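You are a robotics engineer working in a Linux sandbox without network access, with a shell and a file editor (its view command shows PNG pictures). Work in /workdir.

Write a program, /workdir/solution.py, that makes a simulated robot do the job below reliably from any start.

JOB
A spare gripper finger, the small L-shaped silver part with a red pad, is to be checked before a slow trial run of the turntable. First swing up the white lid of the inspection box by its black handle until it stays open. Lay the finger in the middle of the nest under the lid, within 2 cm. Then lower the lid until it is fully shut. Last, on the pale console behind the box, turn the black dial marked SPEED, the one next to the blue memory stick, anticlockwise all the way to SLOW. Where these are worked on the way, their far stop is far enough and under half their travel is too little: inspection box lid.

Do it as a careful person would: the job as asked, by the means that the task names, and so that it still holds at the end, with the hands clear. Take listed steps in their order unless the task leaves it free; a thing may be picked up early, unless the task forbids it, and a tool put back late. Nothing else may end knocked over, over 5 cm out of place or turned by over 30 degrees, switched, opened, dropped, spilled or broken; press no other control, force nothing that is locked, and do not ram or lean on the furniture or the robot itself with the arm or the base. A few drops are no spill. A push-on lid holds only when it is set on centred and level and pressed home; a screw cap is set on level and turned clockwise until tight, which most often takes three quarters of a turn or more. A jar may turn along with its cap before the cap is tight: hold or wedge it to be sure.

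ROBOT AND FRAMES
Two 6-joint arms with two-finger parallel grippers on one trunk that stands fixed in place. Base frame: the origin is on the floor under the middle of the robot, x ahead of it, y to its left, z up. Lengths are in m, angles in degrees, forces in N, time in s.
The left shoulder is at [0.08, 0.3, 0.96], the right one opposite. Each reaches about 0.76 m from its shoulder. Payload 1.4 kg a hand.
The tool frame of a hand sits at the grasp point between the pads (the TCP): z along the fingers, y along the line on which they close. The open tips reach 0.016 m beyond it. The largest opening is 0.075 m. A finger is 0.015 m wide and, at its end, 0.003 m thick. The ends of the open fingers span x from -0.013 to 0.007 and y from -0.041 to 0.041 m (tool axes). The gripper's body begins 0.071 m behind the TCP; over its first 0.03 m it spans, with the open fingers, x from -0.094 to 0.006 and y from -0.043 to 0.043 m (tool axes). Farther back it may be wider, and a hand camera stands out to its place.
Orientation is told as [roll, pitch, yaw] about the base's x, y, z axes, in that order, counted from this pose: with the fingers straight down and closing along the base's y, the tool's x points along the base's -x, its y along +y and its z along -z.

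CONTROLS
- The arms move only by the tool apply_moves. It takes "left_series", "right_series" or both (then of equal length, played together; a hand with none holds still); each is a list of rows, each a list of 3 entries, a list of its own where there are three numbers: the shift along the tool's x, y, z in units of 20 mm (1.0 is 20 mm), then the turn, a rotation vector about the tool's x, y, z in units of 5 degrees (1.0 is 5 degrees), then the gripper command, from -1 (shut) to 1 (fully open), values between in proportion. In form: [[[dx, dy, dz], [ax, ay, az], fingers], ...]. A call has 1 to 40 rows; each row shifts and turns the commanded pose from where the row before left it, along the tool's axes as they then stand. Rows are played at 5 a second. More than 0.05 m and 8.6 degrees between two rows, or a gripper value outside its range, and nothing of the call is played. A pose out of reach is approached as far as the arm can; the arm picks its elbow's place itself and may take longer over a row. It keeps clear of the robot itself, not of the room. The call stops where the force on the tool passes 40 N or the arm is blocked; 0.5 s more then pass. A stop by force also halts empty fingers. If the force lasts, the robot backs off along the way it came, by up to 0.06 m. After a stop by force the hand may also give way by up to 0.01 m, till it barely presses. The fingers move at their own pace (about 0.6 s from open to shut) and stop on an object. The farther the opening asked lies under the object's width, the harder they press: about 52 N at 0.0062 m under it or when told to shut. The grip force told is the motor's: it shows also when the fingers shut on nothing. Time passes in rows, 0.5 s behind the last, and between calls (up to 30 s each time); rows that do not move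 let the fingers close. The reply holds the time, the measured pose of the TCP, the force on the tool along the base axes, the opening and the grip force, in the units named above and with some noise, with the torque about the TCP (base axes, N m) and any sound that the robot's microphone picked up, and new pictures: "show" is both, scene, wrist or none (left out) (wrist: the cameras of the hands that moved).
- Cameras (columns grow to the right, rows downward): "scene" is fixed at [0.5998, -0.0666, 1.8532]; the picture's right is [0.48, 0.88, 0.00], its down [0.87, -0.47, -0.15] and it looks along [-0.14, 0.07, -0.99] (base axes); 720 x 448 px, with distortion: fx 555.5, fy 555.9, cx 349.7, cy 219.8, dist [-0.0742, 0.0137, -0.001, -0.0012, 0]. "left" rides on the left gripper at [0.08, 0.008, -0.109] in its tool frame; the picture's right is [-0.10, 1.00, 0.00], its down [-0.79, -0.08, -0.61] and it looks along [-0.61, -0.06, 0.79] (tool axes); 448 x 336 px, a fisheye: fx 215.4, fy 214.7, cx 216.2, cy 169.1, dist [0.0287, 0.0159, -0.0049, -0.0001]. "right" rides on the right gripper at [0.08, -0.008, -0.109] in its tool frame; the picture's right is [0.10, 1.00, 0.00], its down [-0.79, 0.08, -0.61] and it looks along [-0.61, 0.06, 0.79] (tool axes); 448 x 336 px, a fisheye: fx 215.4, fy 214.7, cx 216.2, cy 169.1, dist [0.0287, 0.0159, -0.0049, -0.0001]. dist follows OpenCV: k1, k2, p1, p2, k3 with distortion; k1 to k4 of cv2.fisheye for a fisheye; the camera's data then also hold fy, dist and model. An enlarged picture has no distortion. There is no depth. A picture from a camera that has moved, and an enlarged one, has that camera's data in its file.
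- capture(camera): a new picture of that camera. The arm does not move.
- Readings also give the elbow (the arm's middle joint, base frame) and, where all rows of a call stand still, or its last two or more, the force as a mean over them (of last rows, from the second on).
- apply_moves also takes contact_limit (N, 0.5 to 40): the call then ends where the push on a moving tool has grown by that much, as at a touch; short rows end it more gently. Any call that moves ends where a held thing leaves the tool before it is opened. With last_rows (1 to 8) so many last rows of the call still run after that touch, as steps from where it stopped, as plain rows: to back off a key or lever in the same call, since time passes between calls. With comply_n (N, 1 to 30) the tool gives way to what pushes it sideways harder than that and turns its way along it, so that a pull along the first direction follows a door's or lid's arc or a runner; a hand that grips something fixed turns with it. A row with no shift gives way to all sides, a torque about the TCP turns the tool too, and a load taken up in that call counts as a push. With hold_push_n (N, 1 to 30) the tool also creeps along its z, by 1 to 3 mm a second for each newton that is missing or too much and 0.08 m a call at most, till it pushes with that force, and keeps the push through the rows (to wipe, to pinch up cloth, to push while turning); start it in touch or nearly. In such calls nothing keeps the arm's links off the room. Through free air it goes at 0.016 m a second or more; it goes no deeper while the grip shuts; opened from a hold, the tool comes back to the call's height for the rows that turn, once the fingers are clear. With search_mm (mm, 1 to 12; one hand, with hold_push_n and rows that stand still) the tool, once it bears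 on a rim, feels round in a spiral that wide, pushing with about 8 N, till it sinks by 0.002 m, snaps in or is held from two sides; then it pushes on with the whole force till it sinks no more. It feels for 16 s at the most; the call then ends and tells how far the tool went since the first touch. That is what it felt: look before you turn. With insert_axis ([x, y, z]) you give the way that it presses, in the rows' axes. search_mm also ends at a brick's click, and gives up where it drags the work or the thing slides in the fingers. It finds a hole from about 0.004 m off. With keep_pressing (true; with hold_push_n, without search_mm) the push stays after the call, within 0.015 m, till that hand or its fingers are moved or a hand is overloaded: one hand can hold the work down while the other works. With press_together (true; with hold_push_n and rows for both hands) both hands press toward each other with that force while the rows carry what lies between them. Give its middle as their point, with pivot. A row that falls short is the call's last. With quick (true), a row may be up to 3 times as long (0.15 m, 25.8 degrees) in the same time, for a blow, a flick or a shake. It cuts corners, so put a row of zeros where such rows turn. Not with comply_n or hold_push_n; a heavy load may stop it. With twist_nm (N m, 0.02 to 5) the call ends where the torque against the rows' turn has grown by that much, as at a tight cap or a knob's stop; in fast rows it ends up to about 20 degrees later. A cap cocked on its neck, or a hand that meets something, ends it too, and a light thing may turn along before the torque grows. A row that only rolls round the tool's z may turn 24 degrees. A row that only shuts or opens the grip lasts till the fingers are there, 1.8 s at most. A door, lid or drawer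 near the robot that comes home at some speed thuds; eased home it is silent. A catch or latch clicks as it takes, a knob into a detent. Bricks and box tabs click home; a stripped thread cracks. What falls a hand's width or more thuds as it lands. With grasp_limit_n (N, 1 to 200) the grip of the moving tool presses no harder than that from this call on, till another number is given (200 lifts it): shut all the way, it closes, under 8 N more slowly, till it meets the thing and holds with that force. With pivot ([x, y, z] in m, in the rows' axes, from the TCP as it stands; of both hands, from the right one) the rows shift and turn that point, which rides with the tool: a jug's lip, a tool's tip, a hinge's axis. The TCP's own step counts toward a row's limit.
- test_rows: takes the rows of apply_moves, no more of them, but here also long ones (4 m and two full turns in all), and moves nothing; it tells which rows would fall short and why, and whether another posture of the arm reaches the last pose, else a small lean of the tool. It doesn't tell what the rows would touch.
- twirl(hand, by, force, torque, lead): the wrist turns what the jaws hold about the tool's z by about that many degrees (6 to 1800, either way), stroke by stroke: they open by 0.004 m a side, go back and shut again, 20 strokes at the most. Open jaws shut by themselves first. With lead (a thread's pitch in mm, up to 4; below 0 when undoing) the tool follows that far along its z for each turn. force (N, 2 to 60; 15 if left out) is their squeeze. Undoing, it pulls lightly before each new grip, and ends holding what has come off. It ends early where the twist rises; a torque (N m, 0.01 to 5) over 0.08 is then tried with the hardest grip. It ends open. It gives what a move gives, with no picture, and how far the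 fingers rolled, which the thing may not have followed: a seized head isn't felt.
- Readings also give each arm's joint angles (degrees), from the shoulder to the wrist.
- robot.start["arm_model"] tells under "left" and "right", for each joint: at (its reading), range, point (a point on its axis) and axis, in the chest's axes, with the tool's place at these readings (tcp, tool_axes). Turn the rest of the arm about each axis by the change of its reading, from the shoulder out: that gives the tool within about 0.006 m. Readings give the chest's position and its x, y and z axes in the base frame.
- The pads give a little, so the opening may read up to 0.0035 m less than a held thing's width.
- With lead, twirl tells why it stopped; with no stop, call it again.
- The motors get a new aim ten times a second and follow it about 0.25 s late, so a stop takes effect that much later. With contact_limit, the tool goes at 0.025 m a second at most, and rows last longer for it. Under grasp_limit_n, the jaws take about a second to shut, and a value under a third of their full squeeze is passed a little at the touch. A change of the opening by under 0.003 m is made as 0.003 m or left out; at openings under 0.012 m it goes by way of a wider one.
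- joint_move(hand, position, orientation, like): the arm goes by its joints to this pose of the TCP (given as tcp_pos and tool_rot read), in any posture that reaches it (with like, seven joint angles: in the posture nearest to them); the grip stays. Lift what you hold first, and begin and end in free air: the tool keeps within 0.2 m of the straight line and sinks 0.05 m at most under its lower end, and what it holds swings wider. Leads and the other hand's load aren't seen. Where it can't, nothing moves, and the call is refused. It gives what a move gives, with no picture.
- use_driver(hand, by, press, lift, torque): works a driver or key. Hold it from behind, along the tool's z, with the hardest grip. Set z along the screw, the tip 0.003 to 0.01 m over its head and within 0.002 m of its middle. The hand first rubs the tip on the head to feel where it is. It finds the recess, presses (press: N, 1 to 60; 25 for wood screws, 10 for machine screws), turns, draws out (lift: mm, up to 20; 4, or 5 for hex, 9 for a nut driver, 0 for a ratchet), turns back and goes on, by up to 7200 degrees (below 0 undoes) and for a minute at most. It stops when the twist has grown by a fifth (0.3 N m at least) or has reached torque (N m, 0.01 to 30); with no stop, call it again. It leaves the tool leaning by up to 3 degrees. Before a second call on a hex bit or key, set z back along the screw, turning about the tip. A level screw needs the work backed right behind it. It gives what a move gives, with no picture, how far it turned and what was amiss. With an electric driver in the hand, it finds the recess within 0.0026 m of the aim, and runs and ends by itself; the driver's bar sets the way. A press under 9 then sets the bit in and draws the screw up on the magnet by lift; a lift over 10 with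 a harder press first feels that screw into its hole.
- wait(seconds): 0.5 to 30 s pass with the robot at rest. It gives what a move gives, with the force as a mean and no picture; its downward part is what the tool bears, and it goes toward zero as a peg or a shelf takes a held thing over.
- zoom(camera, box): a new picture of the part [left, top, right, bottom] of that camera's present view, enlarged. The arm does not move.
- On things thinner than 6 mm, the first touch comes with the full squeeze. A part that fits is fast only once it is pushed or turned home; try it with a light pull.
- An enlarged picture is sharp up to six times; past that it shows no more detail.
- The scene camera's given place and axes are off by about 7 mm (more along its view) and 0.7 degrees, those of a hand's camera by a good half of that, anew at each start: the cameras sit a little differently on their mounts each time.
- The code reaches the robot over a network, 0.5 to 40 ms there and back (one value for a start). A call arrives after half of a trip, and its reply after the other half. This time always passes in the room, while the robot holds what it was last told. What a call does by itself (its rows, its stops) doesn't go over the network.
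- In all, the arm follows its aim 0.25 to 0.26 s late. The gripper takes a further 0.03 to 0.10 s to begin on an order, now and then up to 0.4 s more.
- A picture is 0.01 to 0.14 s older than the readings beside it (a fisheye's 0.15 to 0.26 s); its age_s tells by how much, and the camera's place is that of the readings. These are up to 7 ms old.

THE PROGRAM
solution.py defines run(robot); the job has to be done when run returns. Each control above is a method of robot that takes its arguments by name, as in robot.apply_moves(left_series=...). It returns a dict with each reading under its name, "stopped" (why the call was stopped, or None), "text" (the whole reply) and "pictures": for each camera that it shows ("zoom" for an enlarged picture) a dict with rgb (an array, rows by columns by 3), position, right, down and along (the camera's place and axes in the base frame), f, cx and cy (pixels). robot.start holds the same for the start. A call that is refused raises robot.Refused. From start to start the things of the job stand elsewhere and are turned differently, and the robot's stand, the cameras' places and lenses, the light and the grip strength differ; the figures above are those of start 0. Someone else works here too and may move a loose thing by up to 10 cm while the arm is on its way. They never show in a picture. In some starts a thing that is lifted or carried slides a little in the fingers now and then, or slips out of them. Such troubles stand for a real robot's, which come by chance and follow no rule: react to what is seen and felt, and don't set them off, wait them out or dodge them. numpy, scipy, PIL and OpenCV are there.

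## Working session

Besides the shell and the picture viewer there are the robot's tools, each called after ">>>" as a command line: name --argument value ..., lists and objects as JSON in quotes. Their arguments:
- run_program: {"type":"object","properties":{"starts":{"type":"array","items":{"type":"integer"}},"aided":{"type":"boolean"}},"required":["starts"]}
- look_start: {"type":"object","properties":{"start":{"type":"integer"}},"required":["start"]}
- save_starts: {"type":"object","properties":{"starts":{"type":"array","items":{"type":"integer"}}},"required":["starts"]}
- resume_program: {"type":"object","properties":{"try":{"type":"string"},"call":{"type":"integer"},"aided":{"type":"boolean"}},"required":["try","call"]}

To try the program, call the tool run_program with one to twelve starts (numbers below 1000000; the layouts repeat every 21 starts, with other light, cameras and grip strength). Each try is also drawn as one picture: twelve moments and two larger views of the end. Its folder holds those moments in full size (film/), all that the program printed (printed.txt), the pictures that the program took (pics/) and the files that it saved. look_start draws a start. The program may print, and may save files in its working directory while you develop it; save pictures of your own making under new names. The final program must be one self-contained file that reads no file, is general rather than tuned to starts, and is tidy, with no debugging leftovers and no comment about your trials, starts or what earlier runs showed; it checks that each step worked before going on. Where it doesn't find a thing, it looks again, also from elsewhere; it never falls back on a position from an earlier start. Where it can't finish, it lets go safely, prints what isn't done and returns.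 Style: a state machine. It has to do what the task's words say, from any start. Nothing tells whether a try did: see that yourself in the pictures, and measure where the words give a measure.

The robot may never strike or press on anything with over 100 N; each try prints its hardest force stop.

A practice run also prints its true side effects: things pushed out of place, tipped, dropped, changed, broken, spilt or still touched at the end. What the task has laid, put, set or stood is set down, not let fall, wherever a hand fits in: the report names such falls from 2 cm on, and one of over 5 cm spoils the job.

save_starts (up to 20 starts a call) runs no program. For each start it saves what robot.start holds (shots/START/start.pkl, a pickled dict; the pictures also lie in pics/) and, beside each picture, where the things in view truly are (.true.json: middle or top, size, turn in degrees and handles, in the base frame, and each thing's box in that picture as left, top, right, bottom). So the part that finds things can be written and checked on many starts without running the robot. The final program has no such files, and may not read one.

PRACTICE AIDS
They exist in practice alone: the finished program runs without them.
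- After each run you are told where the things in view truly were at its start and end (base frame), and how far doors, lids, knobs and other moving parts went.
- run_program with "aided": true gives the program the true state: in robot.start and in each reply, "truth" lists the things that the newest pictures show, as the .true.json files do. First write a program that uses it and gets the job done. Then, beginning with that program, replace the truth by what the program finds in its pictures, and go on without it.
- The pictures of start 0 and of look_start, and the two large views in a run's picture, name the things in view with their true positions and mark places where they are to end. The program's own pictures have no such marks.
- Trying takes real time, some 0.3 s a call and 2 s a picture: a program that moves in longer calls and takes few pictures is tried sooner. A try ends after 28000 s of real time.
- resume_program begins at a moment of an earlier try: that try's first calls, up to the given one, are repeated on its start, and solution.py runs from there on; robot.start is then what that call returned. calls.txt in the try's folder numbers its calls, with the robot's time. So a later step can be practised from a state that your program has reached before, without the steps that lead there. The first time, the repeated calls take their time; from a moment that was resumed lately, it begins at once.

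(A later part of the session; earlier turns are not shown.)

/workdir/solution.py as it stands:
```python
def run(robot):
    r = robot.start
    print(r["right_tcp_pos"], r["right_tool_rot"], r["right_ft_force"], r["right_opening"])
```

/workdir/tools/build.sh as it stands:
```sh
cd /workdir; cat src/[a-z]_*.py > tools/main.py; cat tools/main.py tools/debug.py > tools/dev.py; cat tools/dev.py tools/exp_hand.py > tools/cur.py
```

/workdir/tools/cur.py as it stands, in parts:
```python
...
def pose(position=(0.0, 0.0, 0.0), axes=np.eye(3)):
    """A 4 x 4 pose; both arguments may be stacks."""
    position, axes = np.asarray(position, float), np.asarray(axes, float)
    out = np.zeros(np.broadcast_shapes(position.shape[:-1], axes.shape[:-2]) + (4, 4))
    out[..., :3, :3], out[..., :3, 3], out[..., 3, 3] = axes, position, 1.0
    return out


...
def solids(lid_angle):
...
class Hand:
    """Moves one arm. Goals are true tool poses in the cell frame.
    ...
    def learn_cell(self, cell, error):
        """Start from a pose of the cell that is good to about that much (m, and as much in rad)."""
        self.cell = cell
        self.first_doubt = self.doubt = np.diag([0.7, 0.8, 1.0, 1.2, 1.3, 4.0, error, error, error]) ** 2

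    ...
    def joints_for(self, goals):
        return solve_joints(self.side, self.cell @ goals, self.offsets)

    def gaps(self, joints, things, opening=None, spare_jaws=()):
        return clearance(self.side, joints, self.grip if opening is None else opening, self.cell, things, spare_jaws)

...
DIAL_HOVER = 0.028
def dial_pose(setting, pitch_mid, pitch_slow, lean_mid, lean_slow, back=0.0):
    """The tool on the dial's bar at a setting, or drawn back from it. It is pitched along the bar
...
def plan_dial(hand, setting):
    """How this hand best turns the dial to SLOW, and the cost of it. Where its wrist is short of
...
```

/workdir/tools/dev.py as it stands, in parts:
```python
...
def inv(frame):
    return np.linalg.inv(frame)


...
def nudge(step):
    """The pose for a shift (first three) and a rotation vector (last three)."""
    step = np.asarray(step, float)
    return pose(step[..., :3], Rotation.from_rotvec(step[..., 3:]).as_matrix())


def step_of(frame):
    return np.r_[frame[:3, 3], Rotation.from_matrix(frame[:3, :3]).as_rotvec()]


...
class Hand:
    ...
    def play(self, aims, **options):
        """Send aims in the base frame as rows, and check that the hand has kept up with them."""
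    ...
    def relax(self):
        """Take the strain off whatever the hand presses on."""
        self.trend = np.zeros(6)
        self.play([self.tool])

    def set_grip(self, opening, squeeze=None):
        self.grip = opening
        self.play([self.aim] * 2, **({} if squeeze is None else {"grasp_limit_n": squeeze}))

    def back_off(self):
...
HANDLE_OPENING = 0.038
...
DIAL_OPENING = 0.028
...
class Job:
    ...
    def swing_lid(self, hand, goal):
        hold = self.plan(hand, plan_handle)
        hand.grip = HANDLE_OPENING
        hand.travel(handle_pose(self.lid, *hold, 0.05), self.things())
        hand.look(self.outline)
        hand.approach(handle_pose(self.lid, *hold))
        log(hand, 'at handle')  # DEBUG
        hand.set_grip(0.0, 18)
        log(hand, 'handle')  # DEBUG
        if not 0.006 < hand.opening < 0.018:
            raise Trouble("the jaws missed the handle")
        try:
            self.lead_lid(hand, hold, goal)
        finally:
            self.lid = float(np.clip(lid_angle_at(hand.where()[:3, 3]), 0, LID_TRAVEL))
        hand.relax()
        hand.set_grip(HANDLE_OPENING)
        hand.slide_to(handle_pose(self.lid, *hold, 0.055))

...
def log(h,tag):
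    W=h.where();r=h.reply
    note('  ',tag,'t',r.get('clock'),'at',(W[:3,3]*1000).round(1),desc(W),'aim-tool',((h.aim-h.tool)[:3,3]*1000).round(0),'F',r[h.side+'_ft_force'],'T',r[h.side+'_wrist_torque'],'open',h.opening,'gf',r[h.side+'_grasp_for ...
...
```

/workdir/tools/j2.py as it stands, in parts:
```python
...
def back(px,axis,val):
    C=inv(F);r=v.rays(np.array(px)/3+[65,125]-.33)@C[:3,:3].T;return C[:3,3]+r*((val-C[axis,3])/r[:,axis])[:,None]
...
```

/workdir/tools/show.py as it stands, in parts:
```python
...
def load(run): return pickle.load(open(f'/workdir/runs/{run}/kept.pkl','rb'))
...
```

>>> resume_program --try "032_start511" --call 62

```text
start 511: the program ran to its end; ended at 185 s after 0 calls; force stops 0; side effects: none; picture: runs/034_start511/film.png
truly, at the start (base frame, m): inspection box lid middle [0.64, 0.066, 0.874], turned to -0.0 degrees (shut 0.0, open 95.0); gripper finger middle [0.64, 0.256, 0.808], turned -90.0 degrees; speed dial middle [0.632, -0.256, 0.872], turned to 50.0 degrees (shut 0.0, open 100.0); check button middle [0.59, 0.153, 0.831], slid to -0.0 (shut 0.0, open 0.003); memory stick middle [0.57, -0.256, 0.89], turned -180.0 degrees; save button middle [0.578, -0.145, 0.863], slid to -0.0 (shut 0.0, open 0.003); reset button middle [0.63, -0.145, 0.863], slid to -0.0 (shut 0.0, open 0.003); home button middle [0.682, -0.145, 0.863], slid to -0.0 (shut 0.0, open 0.003); direction dial middle [0.714, -0.256, 0.872], turned to 0.0 degrees (shut 0.0, open 90.0); socket screw middle [0.772, 0.145, 0.805], turned 68.0 degrees
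truly, at the end (base frame, m): inspection box lid middle [0.64, 0.066, 0.874], turned to 0.4 degrees (shut 0.0, open 95.0); speed dial middle [0.632, -0.256, 0.872], turned to 50.0 degrees (shut 0.0, open 100.0); check button middle [0.59, 0.153, 0.831], slid to -0.0 (shut 0.0, open 0.003); socket screw middle [0.772, 0.145, 0.805], turned 68.0 degrees; socket screw middle [0.778, 0.078, 0.805], turned -112.0 degrees; reset button middle [0.63, -0.145, 0.863], slid to -0.0 (shut 0.0, open 0.003); home button middle [0.682, -0.145, 0.863], slid to -0.0 (shut 0.0, open 0.003); iron plate middle [0.88, 0.12, 0.816], turned 176.0 degrees; save button middle [0.578, -0.145, 0.863], slid to -0.0 (shut 0.0, open 0.003); start button middle [0.734, -0.145, 0.863], slid to -0.0 (shut 0.0, open 0.003); iron plate middle [0.865, -0.015, 0.816], turned -178.0 degrees; memory stick middle [0.57, -0.256, 0.89], turned -180.0 degrees; emergency stop knob middle [0.914, -0.144, 0.891], slid to 0.0 (shut 0.0, open 0.008); direction dial middle [0.714, -0.256, 0.872], turned to 0.0 degrees (shut 0.0, open 90.0); dust cap middle [0.985, -0.035, 0.813], turned -180.0 degrees; mode dial middle [0.791, -0.256, 0.872], turned to 0.0 degrees (shut 0.0, open 90.0)
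truly, parts that move: inspection box lid turns from 0 (shut) to 95 (open) degrees: -0 at the start, -0 to 0.4 on the way, 0.4 at the end; speed dial turns from 0 (shut) to 100 (open) degrees: 50 at the start, 50 to 50 on the way, 50 at the end; check button slides from 0 (shut) to 3 (open) mm: -0 at the start, -0 to -0 on the way, -0 at the end; save button slides from 0 (shut) to 3 (open) mm: -0 at the start, -0 to -0 on the way, -0 at the end; reset button slides from 0 (shut) to 3 (open) mm: -0 at the start, -0 to -0 on the way, -0 at the end; home button slides from 0 (shut) to 3 (open) mm: -0 at the start, -0 to -0 on the way, -0 at the end; direction dial turns from 0 (shut) to 90 (open) degrees: 0 at the start, 0 to 0 on the way, 0 at the end; start button slides from 0 (shut) to 3 (open) mm: -0 at the start, -0 to -0 on the way, -0 at the end
[0.6298, 0.1198, 0.9376] [49.6, -58.1, -48.1] [-6.6, -6.0, -1.7] 0.0378
```

>>> resume_program --try "032_start511" --call 60

```text
start 511: the program ran to its end; ended at 183 s after 0 calls; force stops 0; side effects: inspection box lid is still touched; picture: runs/035_start511/film.png
truly, at the start (base frame, m): inspection box lid middle [0.64, 0.066, 0.874], turned to -0.0 degrees (shut 0.0, open 95.0); gripper finger middle [0.64, 0.256, 0.808], turned -90.0 degrees; speed dial middle [0.632, -0.256, 0.872], turned to 50.0 degrees (shut 0.0, open 100.0); check button middle [0.59, 0.153, 0.831], slid to -0.0 (shut 0.0, open 0.003); memory stick middle [0.57, -0.256, 0.89], turned -180.0 degrees; save button middle [0.578, -0.145, 0.863], slid to -0.0 (shut 0.0, open 0.003); reset button middle [0.63, -0.145, 0.863], slid to -0.0 (shut 0.0, open 0.003); home button middle [0.682, -0.145, 0.863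], slid to -0.0 (shut 0.0, open 0.003); direction dial middle [0.714, -0.256, 0.872], turned to 0.0 degrees (shut 0.0, open 90.0); socket screw middle [0.772, 0.145, 0.805], turned 68.0 degrees
truly, at the end (base frame, m): inspection box lid middle [0.64, 0.066, 0.874], turned to -0.0 degrees (shut 0.0, open 95.0); gripper finger middle [0.644, 0.061, 0.832], turned -149.0 degrees; speed dial middle [0.632, -0.256, 0.872], turned to 50.0 degrees (shut 0.0, open 100.0); check button middle [0.59, 0.153, 0.831], slid to -0.0 (shut 0.0, open 0.003); socket screw middle [0.772, 0.145, 0.805], turned 68.0 degrees; socket screw middle [0.778, 0.078, 0.805], turned -112.0 degrees; reset button middle [0.63, -0.145, 0.863], slid to -0.0 (shut 0.0, open 0.003); home button middle [0.682, -0.145, 0.863], slid to -0.0 (shut 0.0, open 0.003); iron plate middle [0.88, 0.12, 0.816], turned 176.0 degrees; save button middle [0.578, -0.145, 0.863], slid to -0.0 (shut 0.0, open 0.003); start button middle [0.734, -0.145, 0.863], slid to -0.0 (shut 0.0, open 0.003); iron plate middle [0.865, -0.015, 0.816], turned -178.0 degrees; memory stick middle [0.57, -0.256, 0.89], turned -180.0 degrees; emergency stop knob middle [0.914, -0.144, 0.891], slid to 0.0 (shut 0.0, open 0.008); direction dial middle [0.714, -0.256, 0.872], turned to 0.0 degrees (shut 0.0, open 90.0); dust cap middle [0.985, -0.035, 0.813], turned -180.0 degrees
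truly, parts that move: inspection box lid turns from 0 (shut) to 95 (open) degrees: -0 at the start, -0 to 95 on the way, -0 at the end; speed dial turns from 0 (shut) to 100 (open) degrees: 50 at the start, 50 to 50 on the way, 50 at the end; check button slides from 0 (shut) to 3 (open) mm: -0 at the start, -0 to -0 on the way, -0 at the end; save button slides from 0 (shut) to 3 (open) mm: -0 at the start, -0 to -0 on the way, -0 at the end; reset button slides from 0 (shut) to 3 (open) mm: -0 at the start, -0 to -0 on the way, -0 at the end; home button slides from 0 (shut) to 3 (open) mm: -0 at the start, -0 to -0 on the way, -0 at the end; direction dial turns from 0 (shut) to 90 (open) degrees: 0 at the start, 0 to 0 on the way, 0 at the end; start button slides from 0 (shut) to 3 (open) mm: -0 at the start, -0 to -0 on the way, -0 at the end
[0.629, 0.1212, 0.9346] [49.7, -58.2, -48.0] [-8.1, -7.5, 2.1] 0.0099
```

```bash
cd /workdir && python3 - <<'E'
p='src/f_hand.py'
s=open(p).read()
old='''    def set_grip(self, opening, squeeze=None):
        self.grip = opening
        self.play([self.aim] * 2, **({} if squeeze is None else {"grasp_limit_n": squeeze}))
'''
new=old+'''
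    def release(self, opening):
        """Let go of what has been led to a stop. Half of the strain stays, so as not to draw it back."""
        self.play([self.aim @ nudge(step_of(inv(self.aim) @ self.tool) / 2)])
        self.set_grip(opening)
'''
assert old in s
s=s.replace(old,new)
open(p,'w').write(s)
p='src/h_job.py'
s=open(p).read()
a='''        hand.relax()
        hand.set_grip(HANDLE_OPENING)
'''
assert a in s
s=s.replace(a,'''        hand.release(HANDLE_OPENING)
        log(hand, 'released')  # DEBUG
''')
a='''        hand.relax()
        hand.set_grip(DIAL_OPENING)
'''
assert a in s
s=s.replace(a,'''        hand.release(DIAL_OPENING)
        log(hand, 'released')  # DEBUG
''')
open(p,'w').write(s)
E
sh tools/build.sh; cp tools/dev.py solution.py; python3 -c "import ast;ast.parse(open('solution.py').read())"; cat > tools/s2.sh <<'E'
for d in runs/$1_*; do echo "== $d: $(cat $d/printed.txt | tr '\n' ' ')"; grep -E "TROUBLE|ODD|THUD|Traceback" $d/log.txt | cut -c1-200; grep "tile" $d/log.txt | tail -1; done
E
sh tools/s2.sh 032
```

```text
== runs/032_start420: 
THUD 176.3
   tile [0.  0.  0.8] share 0.49 [  1.4   1.  832.1] yaw -72 up 1
== runs/032_start457: 
   tile [0.  0.  0.8] share 0.39 [ -0.4  -9.3 831.6] yaw -57 up 1
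== runs/032_start500: 
   tile [0.  0.  0.8] share 0.47 [  4.2  -0.2 832. ] yaw -78 up 1
== runs/032_start503: 
   tile [0.  0.  0.8] share 0.48 [  3.7  -0.4 832. ] yaw -72 up 1
== runs/032_start506: 
THUD 165.9
   tile [0.  0.  0.8] share 0.51 [  3.6   5.3 832. ] yaw -61 up 1
== runs/032_start511: 
   tile [0.  0.  0.8] share 0.45 [  4.9  -5.6 831.6] yaw -59 up 1
== runs/032_start518: 
   tile [0.  0.  0.8] share 0.52 [ -1.3  -7.6 832. ] yaw -80 up 1
== runs/032_start521: Could not pick up the finger: the finger is no longer where it was. 
TROUBLE the finger is no longer where it was
   tile [0.  0.  0.8] share 0.45 [  2.1  -3.  832.1] yaw -79 up 1
```

>>> run_program --starts '[511,525,527,529,532,537,539,542]'

```text
start 511: the program ran to its end; ended at 258 s after 82 calls; force stops 0; side effects: none; picture: runs/036_start511/film.png
truly, at the start (base frame, m): inspection box lid middle [0.64, 0.066, 0.874], turned to -0.0 degrees (shut 0.0, open 95.0); gripper finger middle [0.64, 0.256, 0.808], turned -90.0 degrees; speed dial middle [0.632, -0.256, 0.872], turned to 50.0 degrees (shut 0.0, open 100.0); check button middle [0.59, 0.153, 0.831], slid to -0.0 (shut 0.0, open 0.003); memory stick middle [0.57, -0.256, 0.89], turned -180.0 degrees; save button middle [0.578, -0.145, 0.863], slid to -0.0 (shut 0.0, open 0.003); reset button middle [0.63, -0.145, 0.863], slid to -0.0 (shut 0.0, open 0.003); home button middle [0.682, -0.145, 0.863], slid to -0.0 (shut 0.0, open 0.003); direction dial middle [0.714, -0.256, 0.872], turned to 0.0 degrees (shut 0.0, open 90.0); socket screw middle [0.772, 0.145, 0.805], turned 68.0 degrees
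truly, at the end (base frame, m): inspection box lid middle [0.64, 0.066, 0.874], turned to -0.0 degrees (shut 0.0, open 95.0); gripper finger middle [0.643, 0.062, 0.832], turned -150.0 degrees; inspection box nest top [0.64, 0.063, 0.824], turned -180.0 degrees; speed dial middle [0.632, -0.256, 0.872], turned to -0.0 degrees (shut 0.0, open 100.0); memory stick middle [0.57, -0.256, 0.89], turned -180.0 degrees; save button middle [0.578, -0.145, 0.863], slid to -0.0 (shut 0.0, open 0.003); check button middle [0.59, 0.153, 0.831], slid to -0.0 (shut 0.0, open 0.003); reset button middle [0.63, -0.145, 0.863], slid to -0.0 (shut 0.0, open 0.003); home button middle [0.682, -0.145, 0.863], slid to -0.0 (shut 0.0, open 0.003); direction dial middle [0.714, -0.256, 0.872], turned to 0.0 degrees (shut 0.0, open 90.0)
truly, parts that move: inspection box lid turns from 0 (shut) to 95 (open) degrees: -0 at the start, -0 to 95 on the way, -0 at the end; speed dial turns from 0 (shut) to 100 (open) degrees: 50 at the start, -0 to 50 on the way, -0 at the end; check button slides from 0 (shut) to 3 (open) mm: -0 at the start, -0 to -0 on the way, -0 at the end; save button slides from 0 (shut) to 3 (open) mm: -0 at the start, -0 to -0 on the way, -0 at the end; reset button slides from 0 (shut) to 3 (open) mm: -0 at the start, -0 to -0 on the way, -0 at the end; home button slides from 0 (shut) to 3 (open) mm: -0 at the start, -0 to -0 on the way, -0 at the end; direction dial turns from 0 (shut) to 90 (open) degrees: 0 at the start, 0 to 0 on the way, 0 at the end; start button slides from 0 (shut) to 3 (open) mm: -0 at the start, -0 to -0 on the way, -0 at the end

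start 525: the program ran to its end; ended at 246 s after 83 calls; force stops 0; side effects: none; picture: runs/036_start525/film.png
truly, at the start (base frame, m): inspection box lid middle [0.59, 0.016, 0.874], turned to -0.0 degrees (shut 0.0, open 95.0); gripper finger middle [0.698, 0.267, 0.808], turned -90.0 degrees; speed dial middle [0.582, -0.306, 0.872], turned to 50.0 degrees (shut 0.0, open 100.0); memory stick middle [0.52, -0.306, 0.89], turned -180.0 degrees; save button middle [0.528, -0.195, 0.863], slid to -0.0 (shut 0.0, open 0.003); check button middle [0.54, 0.103, 0.831], slid to -0.0 (shut 0.0, open 0.003); reset button middle [0.58, -0.195, 0.863], slid to -0.0 (shut 0.0, open 0.003); home button middle [0.632, -0.195, 0.863], slid to -0.0 (shut 0.0, open 0.003); direction dial middle [0.664, -0.306, 0.872], turned to 0.0 degrees (shut 0.0, open 90.0); socket screw middle [0.722, 0.095, 0.805], turned 68.0 degrees; start button middle [0.684, -0.195, 0.863], slid to -0.0 (shut 0.0, open 0.003); mode dial middle [0.741, -0.306, 0.872], turned to 0.0 degrees (shut 0.0, open 90.0); socket screw middle [0.728, 0.028, 0.805], turned -112.0 degrees
truly, at the end (base frame, m): inspection box lid middle [0.59, 0.016, 0.874], turned to -0.0 degrees (shut 0.0, open 95.0); gripper finger middle [0.59, 0.013, 0.832], turned -161.0 degrees; inspection box nest top [0.59, 0.013, 0.824], turned -180.0 degrees; speed dial middle [0.582, -0.306, 0.872], turned to -0.0 degrees (shut 0.0, open 100.0); memory stick middle [0.52, -0.306, 0.89], turned -180.0 degrees; save button middle [0.528, -0.195, 0.863], slid to -0.0 (shut 0.0, open 0.003); reset button middle [0.58, -0.195, 0.863], slid to -0.0 (shut 0.0, open 0.003); check button middle [0.54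, 0.103, 0.831], slid to -0.0 (shut 0.0, open 0.003); home button middle [0.632, -0.195, 0.863], slid to -0.0 (shut 0.0, open 0.003); direction dial middle [0.664, -0.306, 0.872], turned to 0.0 degrees (shut 0.0, open 90.0); start button middle [0.684, -0.195, 0.863], slid to -0.0 (shut 0.0, open 0.003)
truly, parts that move: inspection box lid turns from 0 (shut) to 95 (open) degrees: -0 at the start, -0 to 95 on the way, -0 at the end; speed dial turns from 0 (shut) to 100 (open) degrees: 50 at the start, -0 to 50 on the way, -0 at the end; save button slides from 0 (shut) to 3 (open) mm: -0 at the start, -0 to -0 on the way, -0 at the end; check button slides from 0 (shut) to 3 (open) mm: -0 at the start, -0 to -0 on the way, -0 at the end; reset button slides from 0 (shut) to 3 (open) mm: -0 at the start, -0 to -0 on the way, -0 at the end; home button slides from 0 (shut) to 3 (open) mm: -0 at the start, -0 to -0 on the way, -0 at the end; direction dial turns from 0 (shut) to 90 (open) degrees: 0 at the start, 0 to 0 on the way, 0 at the end; start button slides from 0 (shut) to 3 (open) mm: -0 at the start, -0 to -0 on the way, -0 at the end

start 527: the program ran to its end; ended at 254 s after 83 calls; force stops 0; side effects: none; picture: runs/036_start527/film.png
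truly, at the start (base frame, m): inspection box lid middle [0.64, 0.116, 0.874], turned to -0.0 degrees (shut 0.0, open 95.0); gripper finger middle [0.721, 0.332, 0.808], turned -90.0 degrees; speed dial middle [0.632, -0.206, 0.872], turned to 50.0 degrees (shut 0.0, open 100.0); check button middle [0.59, 0.203, 0.831], slid to -0.0 (shut 0.0, open 0.003); memory stick middle [0.57, -0.206, 0.89], turned -180.0 degrees; save button middle [0.578, -0.095, 0.863], slid to -0.0 (shut 0.0, open 0.003); reset button middle [0.63, -0.095, 0.863], slid to -0.0 (shut 0.0, open 0.003); socket screw middle [0.772, 0.195, 0.805], turned 68.0 degrees; direction dial middle [0.714, -0.206, 0.872], turned to 0.0 degrees (shut 0.0, open 90.0); socket screw middle [0.778, 0.128, 0.805], turned -112.0 degrees; home button middle [0.682, -0.095, 0.863], slid to -0.0 (shut 0.0, open 0.003)
truly, at the end (base frame, m): inspection box lid middle [0.64, 0.116, 0.874], turned to -0.0 degrees (shut 0.0, open 95.0); speed dial middle [0.632, -0.206, 0.872], turned to -0.0 degrees (shut 0.0, open 100.0); memory stick middle [0.569, -0.206, 0.89], turned 179.0 degrees; check button middle [0.59, 0.203, 0.831], slid to -0.0 (shut 0.0, open 0.003); save button middle [0.578, -0.095, 0.863], slid to -0.0 (shut 0.0, open 0.003); reset button middle [0.63, -0.095, 0.863], slid to -0.0 (shut 0.0, open 0.003); direction dial middle [0.714, -0.206, 0.872], turned to 0.0 degrees (shut 0.0, open 90.0)
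truly, parts that move: inspection box lid turns from 0 (shut) to 95 (open) degrees: -0 at the start, -0 to 95 on the way, -0 at the end; speed dial turns from 0 (shut) to 100 (open) degrees: 50 at the start, -0 to 50 on the way, -0 at the end; check button slides from 0 (shut) to 3 (open) mm: -0 at the start, -0 to -0 on the way, -0 at the end; save button slides from 0 (shut) to 3 (open) mm: -0 at the start, -0 to -0 on the way, -0 at the end; reset button slides from 0 (shut) to 3 (open) mm: -0 at the start, -0 to -0 on the way, -0 at the end; direction dial turns from 0 (shut) to 90 (open) degrees: 0 at the start, 0 to 0 on the way, 0 at the end; home button slides from 0 (shut) to 3 (open) mm: -0 at the start, -0 to -0 on the way, -0 at the end; start button slides from 0 (shut) to 3 (open) mm: -0 at the start, -0 to -0 on the way, -0 at the end

start 529: the program ran to its end; ended at 239 s after 81 calls; force stops 0; side effects: none; picture: runs/036_start529/film.png
truly, at the start (base frame, m): inspection box lid middle [0.59, 0.066, 0.874], turned to -0.0 degrees (shut 0.0, open 95.0); gripper finger middle [0.592, 0.317, 0.808], turned -90.0 degrees; speed dial middle [0.582, -0.256, 0.872], turned to 50.0 degrees (shut 0.0, open 100.0); check button middle [0.54, 0.153, 0.831], slid to -0.0 (shut 0.0, open 0.003); memory stick middle [0.52, -0.256, 0.89], turned -180.0 degrees; save button middle [0.528, -0.145, 0.863], slid to -0.0 (shut 0.0, open 0.003); reset button middle [0.58, -0.145, 0.863], slid to -0.0 (shut 0.0, open 0.003); direction dial middle [0.664, -0.256, 0.872], turned to 0.0 degrees (shut 0.0, open 90.0); home button middle [0.632, -0.145, 0.863], slid to -0.0 (shut 0.0, open 0.003); socket screw middle [0.722, 0.145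, 0.805], turned 68.0 degrees; socket screw middle [0.728, 0.078, 0.805], turned -112.0 degrees; start button middle [0.684, -0.145, 0.863], slid to -0.0 (shut 0.0, open 0.003); mode dial middle [0.741, -0.256, 0.872], turned to 0.0 degrees (shut 0.0, open 90.0)
truly, at the end (base frame, m): inspection box lid middle [0.59, 0.066, 0.874], turned to -0.0 degrees (shut 0.0, open 95.0); gripper finger middle [0.589, 0.066, 0.832], turned -160.0 degrees; inspection box nest top [0.59, 0.063, 0.824], turned -180.0 degrees; speed dial middle [0.582, -0.256, 0.872], turned to -0.0 degrees (shut 0.0, open 100.0); memory stick middle [0.52, -0.256, 0.89], turned -180.0 degrees; save button middle [0.528, -0.145, 0.863], slid to -0.0 (shut 0.0, open 0.003); check button middle [0.54, 0.153, 0.831], slid to -0.0 (shut 0.0, open 0.003); reset button middle [0.58, -0.145, 0.863], slid to -0.0 (shut 0.0, open 0.003); home button middle [0.632, -0.145, 0.863], slid to -0.0 (shut 0.0, open 0.003); direction dial middle [0.664, -0.256, 0.872], turned to 0.0 degrees (shut 0.0, open 90.0); start button middle [0.684, -0.145, 0.863], slid to -0.0 (shut 0.0, open 0.003)
truly, parts that move: inspection box lid turns from 0 (shut) to 95 (open) degrees: -0 at the start, -0 to 95 on the way, -0 at the end; speed dial turns from 0 (shut) to 100 (open) degrees: 50 at the start, -0 to 50 on the way, -0 at the end; check button slides from 0 (shut) to 3 (open) mm: -0 at the start, -0 to -0 on the way, -0 at the end; save button slides from 0 (shut) to 3 (open) mm: -0 at the start, -0 to -0 on the way, -0 at the end; reset button slides from 0 (shut) to 3 (open) mm: -0 at the start, -0 to -0 on the way, -0 at the end; direction dial turns from 0 (shut) to 90 (open) degrees: 0 at the start, 0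 to 0 on the way, 0 at the end; home button slides from 0 (shut) to 3 (open) mm: -0 at the start, -0 to -0 on the way, -0 at the end; start button slides from 0 (shut) to 3 (open) mm: -0 at the start, -0 to -0 on the way, -0 at the end

start 532: the program ran to its end; ended at 250 s after 84 calls; force stops 0; side effects: none; picture: runs/036_start532/film.png
truly, at the start (base frame, m): inspection box lid middle [0.64, 0.066, 0.874], turned to -0.0 degrees (shut 0.0, open 95.0); gripper finger middle [0.64, 0.256, 0.808], turned -90.0 degrees; speed dial middle [0.632, -0.256, 0.872], turned to 50.0 degrees (shut 0.0, open 100.0); check button middle [0.59, 0.153, 0.831], slid to -0.0 (shut 0.0, open 0.003); memory stick middle [0.57, -0.256, 0.89], turned -180.0 degrees; save button middle [0.578, -0.145, 0.863], slid to -0.0 (shut 0.0, open 0.003); reset button middle [0.63, -0.145, 0.863], slid to -0.0 (shut 0.0, open 0.003); home button middle [0.682, -0.145, 0.863], slid to -0.0 (shut 0.0, open 0.003); direction dial middle [0.714, -0.256, 0.872], turned to 0.0 degrees (shut 0.0, open 90.0); socket screw middle [0.772, 0.145, 0.805], turned 68.0 degrees; socket screw middle [0.778, 0.078, 0.805], turned -112.0 degrees
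truly, at the end (base frame, m): inspection box lid middle [0.64, 0.066, 0.874], turned to -0.0 degrees (shut 0.0, open 95.0); gripper finger middle [0.638, 0.069, 0.832], turned -150.0 degrees; inspection box nest top [0.64, 0.063, 0.824], turned -180.0 degrees; speed dial middle [0.632, -0.256, 0.872], turned to -0.0 degrees (shut 0.0, open 100.0); memory stick middle [0.57, -0.256, 0.89], turned -180.0 degrees; save button middle [0.578, -0.145, 0.863], slid to -0.0 (shut 0.0, open 0.003); check button middle [0.59, 0.153, 0.831], slid to -0.0 (shut 0.0, open 0.003); reset button middle [0.63, -0.145, 0.863], slid to -0.0 (shut 0.0, open 0.003); home button middle [0.682, -0.145, 0.863], slid to -0.0 (shut 0.0, open 0.003); direction dial middle [0.714, -0.256, 0.872], turned to 0.0 degrees (shut 0.0, open 90.0)
truly, parts that move: inspection box lid turns from 0 (shut) to 95 (open) degrees: -0 at the start, -0 to 95 on the way, -0 at the end; speed dial turns from 0 (shut) to 100 (open) degrees: 50 at the start, -0 to 50 on the way, -0 at the end; check button slides from 0 (shut) to 3 (open) mm: -0 at the start, -0 to -0 on the way, -0 at the end; save button slides from 0 (shut) to 3 (open) mm: -0 at the start, -0 to -0 on the way, -0 at the end; reset button slides from 0 (shut) to 3 (open) mm: -0 at the start, -0 to -0 on the way, -0 at the end; home button slides from 0 (shut) to 3 (open) mm: -0 at the start, -0 to -0 on the way, -0 at the end; direction dial turns from 0 (shut) to 90 (open) degrees: 0 at the start, 0 to 0 on the way, 0 at the end; start button slides from 0 (shut) to 3 (open) mm: -0 at the start, -0 to -0 on the way, -0 at the end

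start 537: the program ran to its end; ended at 238 s after 81 calls; force stops 0; side effects: none; picture: runs/036_start537/film.png
truly, at the start (base frame, m): inspection box lid middle [0.59, 0.016, 0.874], turned to -0.0 degrees (shut 0.0, open 95.0); gripper finger middle [0.653, 0.235, 0.808], turned -90.0 degrees; speed dial middle [0.582, -0.306, 0.872], turned to 50.0 degrees (shut 0.0, open 100.0); memory stick middle [0.52, -0.306, 0.89], turned -180.0 degrees; save button middle [0.528, -0.195, 0.863], slid to -0.0 (shut 0.0, open 0.003); check button middle [0.54, 0.103, 0.831], slid to -0.0 (shut 0.0, open 0.003); reset button middle [0.58, -0.195, 0.863], slid to -0.0 (shut 0.0, open 0.003); home button middle [0.632, -0.195, 0.863], slid to -0.0 (shut 0.0, open 0.003); direction dial middle [0.664, -0.306, 0.872], turned to 0.0 degrees (shut 0.0, open 90.0); start button middle [0.684, -0.195, 0.863], slid to -0.0 (shut 0.0, open 0.003); socket screw middle [0.722, 0.095, 0.805], turned 68.0 degrees; mode dial middle [0.741, -0.306, 0.872], turned to 0.0 degrees (shut 0.0, open 90.0); socket screw middle [0.728, 0.028, 0.805], turned -112.0 degrees
truly, at the end (base frame, m): inspection box lid middle [0.59, 0.016, 0.874], turned to -0.0 degrees (shut 0.0, open 95.0); gripper finger middle [0.589, 0.018, 0.832], turned -160.0 degrees; inspection box nest top [0.59, 0.013, 0.824], turned -180.0 degrees; speed dial middle [0.582, -0.306, 0.872], turned to -0.0 degrees (shut 0.0, open 100.0); memory stick middle [0.52, -0.306, 0.89], turned -180.0 degrees; save button middle [0.528, -0.195, 0.863], slid to -0.0 (shut 0.0, open 0.003); reset button middle [0.58, -0.195, 0.863], slid to -0.0 (shut 0.0, open 0.003); check button middle [0.54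, 0.103, 0.831], slid to -0.0 (shut 0.0, open 0.003); home button middle [0.632, -0.195, 0.863], slid to -0.0 (shut 0.0, open 0.003); direction dial middle [0.664, -0.306, 0.872], turned to 0.0 degrees (shut 0.0, open 90.0); start button middle [0.684, -0.195, 0.863], slid to -0.0 (shut 0.0, open 0.003)
truly, parts that move: inspection box lid turns from 0 (shut) to 95 (open) degrees: -0 at the start, -0 to 95 on the way, -0 at the end; speed dial turns from 0 (shut) to 100 (open) degrees: 50 at the start, -0 to 50 on the way, -0 at the end; save button slides from 0 (shut) to 3 (open) mm: -0 at the start, -0 to -0 on the way, -0 at the end; check button slides from 0 (shut) to 3 (open) mm: -0 at the start, -0 to -0 on the way, -0 at the end; reset button slides from 0 (shut) to 3 (open) mm: -0 at the start, -0 to -0 on the way, -0 at the end; home button slides from 0 (shut) to 3 (open) mm: -0 at the start, -0 to -0 on the way, -0 at the end; direction dial turns from 0 (shut) to 90 (open) degrees: 0 at the start, 0 to 0 on the way, 0 at the end; start button slides from 0 (shut) to 3 (open) mm: -0 at the start, -0 to -0 on the way, -0 at the end

start 539: the program ran to its end; ended at 273 s after 85 calls; force stops 0; side effects: none; picture: runs/036_start539/film.png
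truly, at the start (base frame, m): inspection box lid middle [0.59, 0.116, 0.874], turned to -0.0 degrees (shut 0.0, open 95.0); gripper finger middle [0.735, 0.292, 0.808], turned -90.0 degrees; speed dial middle [0.582, -0.206, 0.872], turned to 50.0 degrees (shut 0.0, open 100.0); check button middle [0.54, 0.203, 0.831], slid to -0.0 (shut 0.0, open 0.003); memory stick middle [0.52, -0.206, 0.89], turned -180.0 degrees; save button middle [0.528, -0.095, 0.863], slid to -0.0 (shut 0.0, open 0.003); reset button middle [0.58, -0.095, 0.863], slid to -0.0 (shut 0.0, open 0.003); socket screw middle [0.722, 0.195, 0.805], turned 68.0 degrees; direction dial middle [0.664, -0.206, 0.872], turned to 0.0 degrees (shut 0.0, open 90.0); socket screw middle [0.728, 0.128, 0.805], turned -112.0 degrees; home button middle [0.632, -0.095, 0.863], slid to -0.0 (shut 0.0, open 0.003); start button middle [0.684, -0.095, 0.863], slid to -0.0 (shut 0.0, open 0.003); mode dial middle [0.741, -0.206, 0.872], turned to 0.0 degrees (shut 0.0, open 90.0)
truly, at the end (base frame, m): inspection box lid middle [0.59, 0.116, 0.874], turned to -0.0 degrees (shut 0.0, open 95.0); speed dial middle [0.582, -0.206, 0.872], turned to -0.0 degrees (shut 0.0, open 100.0); memory stick middle [0.52, -0.206, 0.89], turned -180.0 degrees; check button middle [0.54, 0.203, 0.831], slid to -0.0 (shut 0.0, open 0.003); save button middle [0.528, -0.095, 0.863], slid to -0.0 (shut 0.0, open 0.003); reset button middle [0.58, -0.095, 0.863], slid to -0.0 (shut 0.0, open 0.003); direction dial middle [0.664, -0.206, 0.872], turned to 0.0 degrees (shut 0.0, open 90.0); home button middle [0.632, -0.095, 0.863], slid to -0.0 (shut 0.0, open 0.003)
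truly, parts that move: inspection box lid turns from 0 (shut) to 95 (open) degrees: -0 at the start, -0 to 95 on the way, -0 at the end; speed dial turns from 0 (shut) to 100 (open) degrees: 50 at the start, -0 to 50 on the way, -0 at the end; check button slides from 0 (shut) to 3 (open) mm: -0 at the start, -0 to -0 on the way, -0 at the end; save button slides from 0 (shut) to 3 (open) mm: -0 at the start, -0 to -0 on the way, -0 at the end; reset button slides from 0 (shut) to 3 (open) mm: -0 at the start, -0 to -0 on the way, -0 at the end; direction dial turns from 0 (shut) to 90 (open) degrees: 0 at the start, 0 to 0 on the way, 0 at the end; home button slides from 0 (shut) to 3 (open) mm: -0 at the start, -0 to -0 on the way, -0 at the end; start button slides from 0 (shut) to 3 (open) mm: -0 at the start, -0 to -0 on the way, -0 at the end

start 542: the program ran to its end; ended at 257 s after 81 calls; force stops 0; side effects: none; picture: runs/036_start542/film.png
truly, at the start (base frame, m): inspection box lid middle [0.37, 0.535, 0.874], turned to -0.0 degrees (shut 0.0, open 95.0); gripper finger middle [0.354, 0.723, 0.808], turned -45.0 degrees; speed dial middle [0.593, 0.301, 0.872], turned to 50.0 degrees (shut 0.0, open 100.0); check button middle [0.274, 0.561, 0.831], slid to -0.0 (shut 0.0, open 0.003); socket screw middle [0.408, 0.684, 0.805], turned 113.0 degrees; socket screw middle [0.46, 0.641, 0.805], turned -67.0 degrees; iron plate middle [0.502, 0.742, 0.816], turned -139.0 degrees; save button middle [0.476, 0.342, 0.863], slid to -0.0 (shut 0.0, open 0.003); reset button middle [0.513, 0.378, 0.863], slid to -0.0 (shut 0.0, open 0.003); iron plate middle [0.587, 0.636, 0.816], turned -133.0 degrees; home button middle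 [0.549, 0.415, 0.863], slid to -0.0 (shut 0.0, open 0.003); start button middle [0.586, 0.452, 0.863], slid to -0.0 (shut 0.0, open 0.003)
truly, at the end (base frame, m): inspection box lid middle [0.37, 0.535, 0.874], turned to -0.0 degrees (shut 0.0, open 95.0); inspection box nest top [0.373, 0.532, 0.824], turned -135.0 degrees; speed dial middle [0.593, 0.301, 0.872], turned to -0.0 degrees (shut 0.0, open 100.0); save button middle [0.476, 0.342, 0.863], slid to -0.0 (shut 0.0, open 0.003); reset button middle [0.513, 0.378, 0.863], slid to -0.0 (shut 0.0, open 0.003); memory stick middle [0.549, 0.257, 0.89], turned -135.0 degrees; check button middle [0.274, 0.561, 0.831], slid to -0.0 (shut 0.0, open 0.003); home button middle [0.549, 0.415, 0.863], slid to -0.0 (shut 0.0, open 0.003); start button middle [0.586, 0.452, 0.863], slid to -0.0 (shut 0.0, open 0.003); direction dial middle [0.651, 0.359, 0.872], turned to 0.0 degrees (shut 0.0, open 90.0); socket screw middle [0.46, 0.641, 0.805], turned -67.0 degrees; socket screw middle [0.408, 0.684, 0.805], turned 114.0 degrees; mode dial middle [0.705, 0.414, 0.872], turned to 0.0 degrees (shut 0.0, open 90.0)
truly, parts that move: inspection box lid turns from 0 (shut) to 95 (open) degrees: -0 at the start, -0 to 95 on the way, -0 at the end; speed dial turns from 0 (shut) to 100 (open) degrees: 50 at the start, -0 to 50 on the way, -0 at the end; check button slides from 0 (shut) to 3 (open) mm: -0 at the start, -0 to -0 on the way, -0 at the end; save button slides from 0 (shut) to 3 (open) mm: -0 at the start, -0 to -0 on the way, -0 at the end; reset button slides from 0 (shut) to 3 (open) mm: -0 at the start, -0 to -0 on the way, -0 at the end; home button slides from 0 (shut) to 3 (open) mm: -0 at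 the start, -0 to -0 on the way, -0 at the end; start button slides from 0 (shut) to 3 (open) mm: -0 at the start, -0 to -0 on the way, -0 at the end; direction dial turns from 0 (shut) to 90 (open) degrees: 0 at the start, 0 to 0 on the way, 0 at the end
```

```bash
cd /workdir && sh tools/s2.sh 036; grep -A26 "TURN_DIAL" runs/036_start527/log.txt | cut -c1-230; tail -20 runs/036_start527/calls.txt; ls runs/036_start527/pics | tail
```

```text
== runs/036_start511: 
   tile [0.  0.  0.8] share 0.47 [  4.2  -4.3 831.6] yaw -60 up 1
== runs/036_start525: 
ODD right 60.4 [] [ 4. 25.  5.] [-3.  1. -0.] [  6.  43. 117. -69.  70.  82.]
   tile [0.  0.  0.8] share 0.46 [  0.7  -3.  831.7] yaw -71 up 1
== runs/036_start527: 
   tile [0.  0.  0.8] share 0.44 [  2.3  -0.7 831.7] yaw -60 up 1
== runs/036_start529: 
   tile [0.  0.  0.8] share 0.47 [ -0.1  -0.1 831.6] yaw -70 up 1
== runs/036_start532: 
ODD right 59.5 [] [10. 24.  2.] [-3.  2.  0.] [ 12.  47. 106. -64.  77.  88.]
   tile [0.  0.  0.8] share 0.45 [ -1.1   3.  831.9] yaw -60 up 1
== runs/036_start537: 
   tile [0.  0.  0.8] share 0.44 [ -0.9   1.5 831.7] yaw -70 up 1
== runs/036_start539: 
   tile [0.  0.  0.8] share 0.48 [ -1.2  -1.4 832.3] yaw -80 up 1
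== runs/036_start542: 
THUD 183.7
   tile [0.  0.  0.8] share 0.40 [  5.2  -5.3 831.9] yaw -81 up 1
TURN_DIAL 183.8 11.7
      travel [-1.6  0.5 -7.5] [ 0.   0.4  0.5  0.  -0.3  0.2] [-1.  1. -1. -1.  1.  1.]
   mount right [-5.1 -2.1  4.4] 0.53
   look right moved [ 4.9 -6.4 -0.4] dq [-0.3  0.1  0.  -0.2  0.6  0.7] share [0.36, 0.36] mount 0.62
   dial 47.1 share 0.29
  plan right 6.922586295097392 [37.12758121 25.         40.         25.          5.        ]
      travel [ 2.2 -0.7  0.9] [-0.2  0.6 -1.3  0.4 -0.2 -0.3] [-1.  1. -1.  1.  1.  1.]
   look right moved [-0.2 -0.5 -1.7] dq [-0.1  0.2  0.1  0.1  0.9  1. ] share [0.41] mount 0.62
      approach [1.9 1.9 0.2] [2.6, 0.2, 2.2]
      settle [-1.6 -0.1 -1.8] [7.2, 3.2, 1.0]
      settle [-1.  -0.2  0.8] [-5.2, -1.4, -1.0]
   at dial t 224.0 at [ -13.3 -318.7  890.1] hd -77 pitch 27 aim-tool [-0. -1. -6.] F [-5.2, -1.4, -1.0] T [-0.01, 0.0, 0.01] open 0.0281 gf 0.0 []
   gripped t 226.0 at [ -10.4 -319.1  887.2] hd -78 pitch 27 aim-tool [-3. -1. -3.] F [-0.9, 1.2, -0.1] T [-0.16, 0.19, -0.06] open 0.0155 gf 16.0 []
   turned t 230.5 at [ -13.2 -319.9  889.7] hd -36 pitch 41 aim-tool [0. 3. 5.] F [4.7, 1.8, 1.3] T [0.18, 0.2, -0.67] open 0.0104 gf 25.5 ['heard: click']
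   released t 232.3 at [ -11.4 -320.3  891.2] hd -35 pitch 42 aim-tool [-2.  2.  1.] F [1.9, 1.0, -0.3] T [0.03, -0.04, -0.02] open 0.0281 gf 0.0 []
      travel [0.7 0.9 2.1] [-0.  -0.2 -0.1 -0.1 -0.3  0. ] [-1.  1. -1.  1.  1. -1.]
   mount right [-5.1 -1.9  4.1] 0.52
   look right moved [0.4 0.6 1.6] dq [-0.1  0.2 -0.1  0.1  0.9  0.9] share [0.34] mount 0.62
   dial -1.6 share 0.35
CLEAR 194.1 242.5
64 201.9 s wait
65 201.9 s capture
66 205.9 s zoom
67 217.8 s apply_moves
68 218.8 s wait
69 218.8 s capture
70 221.1 s apply_moves
71 222.2 s apply_moves
72 223.1 s apply_moves
73 224.0 s apply_moves
74 226.0 s apply_moves
75 230.5 s apply_moves
76 231.2 s apply_moves
77 232.3 s apply_moves
78 233.7 s apply_moves
79 241.5 s apply_moves
80 242.5 s wait
81 242.5 s capture
82 244.7 s zoom
83 253.6 s apply_moves
084_right.json
084_right.png
085_zoom.json
085_zoom.png
090_right.json
090_right.png
103_right.json
103_right.png
104_zoom.json
104_zoom.png
```

View /workdir/runs/036_start527/film.png

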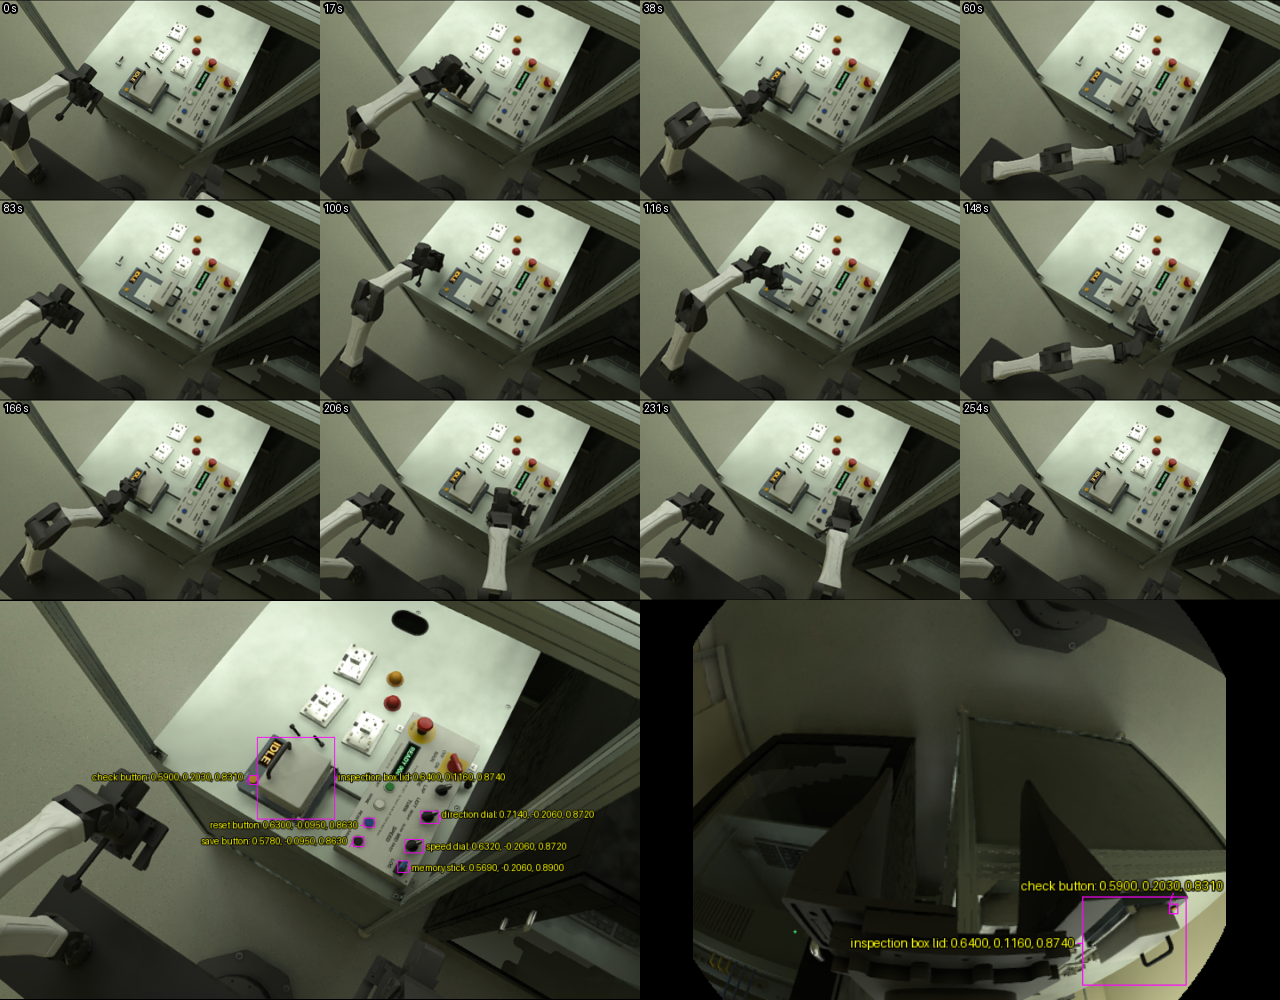

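```bash
cd /workdir/tools && cat show.py | head -30; cat > d1.py <<'E'
from show import *
import glob,re
def mk(s):
    class R: start=pickle.load(open(f'/workdir/shots/{s}/start.pkl','rb'))
    h=Hand(R,'right');return h
h=mk(2)
for name,(x,y) in dict(a=(0.59,0.016),b=(0.64,0.116),c=(0.59,0.116),d=(0.64,0.066),e=(0.59,0.066)).items():
    h.learn_cell(pose((x,y,0)),0.01)
    for setting in (44,47,50):
        p,c=plan_dial(h,setting)
        start,*hold=p
        out=[]
        for ang,back,op in ((start,DIAL_HOVER,DIAL_OPENING),(start,0,DIAL_OPENING),(start,0,0.012),(start/2,0,0.009),(0,0,0.009),(-6,0,0.009),(-3,0,DIAL_OPENING),(0,0.014,DIAL_OPENING),(0,DIAL_HOVER,DIAL_OPENING)):
            j,sp=h.joints_for(dial_pose(ang,*hold,back))
            out.append('%.0f'%(1e3*h.gaps(j,{'stick':solids(0)['stick']},op)[0]))
        print(name,setting,p,'%.2f'%c,out,j.round())
E
export OMP_NUM_THREADS=1 OPENBLAS_NUM_THREADS=1; timeout 500 python3 d1.py
```

```text
import sys;sys.path.insert(0,'/workdir/tools')
from cur import *
from t7 import overlay
from PIL import Image
def load(run): return pickle.load(open(f'/workdir/runs/{run}/kept.pkl','rb'))
def look_cam(k):
    _,side,v,tool,err,cell,steps,share,op=k[:9]
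    v=unkeep(v);F=inv(v.pose)@tool@inv(tool@err@nudge(steps[:6]))@cell@flat_nudge(steps[None,6:])[0]
    return v,F
def sheet(ims,cols,path='/workdir/view/a.png'):
    h=max(i.shape[0] for i in ims);w=max(i.shape[1] for i in ims)
    ims=[np.pad(i,((0,h-i.shape[0]),(0,w-i.shape[1]),(0,0))) for i in ims]
    while len(ims)%cols: ims.append(0*ims[0])
    Image.fromarray(np.vstack([np.hstack(ims[k:k+cols]) for k in range(0,len(ims),cols)])).save(path)
def label(im,t):
    im=np.ascontiguousarray(im);cv2.putText(im,t,(5,18),0,0.55,(255,255,0),1);return im
a 44 [44. 25. 25. 10.  0.] 0.52 ['20', '14', '19', '13', '15', '16', '16', '18', '26'] [[  2.  50.  48.  63. 106.  39.]]
a 47 [47. 20. 25. 10.  0.] 0.54 ['20', '13', '19', '14', '15', '16', '15', '18', '26'] [[  2.  50.  48.  63. 106.  39.]]
a 50 [50. 20. 25. 10.  0.] 0.62 ['21', '13', '18', '14', '15', '16', '15', '18', '26'] [[  2.  50.  48.  63. 106.  39.]]
b 44 [34. 30. 35. 25.  5.] 6.71 ['9', '4', '7', '4', '2', '4', '8', '10', '19'] [[ 13.  59.  34.  61. 115.  49.]]
b 47 [37. 25. 40. 25.  5.] 7.03 ['9', '4', '6', '6', '-1', '-1', '5', '7', '15'] [[ 15.  53.  47.  51. 119.  49.]]
b 50 [35. 30. 40. 25.  5.] 7.53 ['9', '4', '6', '7', '-1', '-0', '5', '7', '15'] [[ 15.  53.  47.  51. 119.  49.]]
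c 44 [39. 25. 35. 15.  0.] 2.01 ['15', '12', '15', '9', '6', '6', '7', '12', '22'] [[ 16.  47.  55.  56. 118.  51.]]
c 47 [42. 25. 35. 15.  0.] 2.13 ['16', '11', '15', '10', '6', '6', '7', '12', '22'] [[ 16.  47.  55.  56. 118.  51.]]
c 50 [45. 25. 35. 15.  0.] 2.28 ['17', '10', '14', '11', '6', '6', '7', '12', '22'] [[ 16.  47.  55.  56. 118.  51.]]
d 44 [34. 35. 35. 20.  5.] 4.09 ['12', '7', '9', '6', '2', '5', '8', '10', '19'] [[  8.  53.  45.  54. 112.  44.]]
d 47 [32. 40. 35. 20.  5.] 4.39 ['12', '6', '9', '6', '2', '5', '8', '10', '19'] [[  8.  53.  45.  54. 112.  44.]]
d 50 [35. 35. 35. 20.  5.] 4.82 ['12', '7', '9', '7', '2', '5', '8', '10', '19'] [[  8.  53.  45.  54. 112.  44.]]
e 44 [44. 25. 30. 15.  0.] 0.95 ['16', '11', '14', '10', '10', '12', '11', '15', '24'] [[  9.  47.  55.  58. 112.  45.]]
e 47 [42. 25. 30. 15.  0.] 1.12 ['16', '11', '15', '10', '10', '12', '11', '15', '24'] [[  9.  47.  55.  58. 112.  45.]]
e 50 [45. 25. 30. 15.  0.] 1.06 ['17', '10', '14', '10', '10', '12', '11', '15', '24'] [[  9.  47.  55.  58. 112.  45.]]
```

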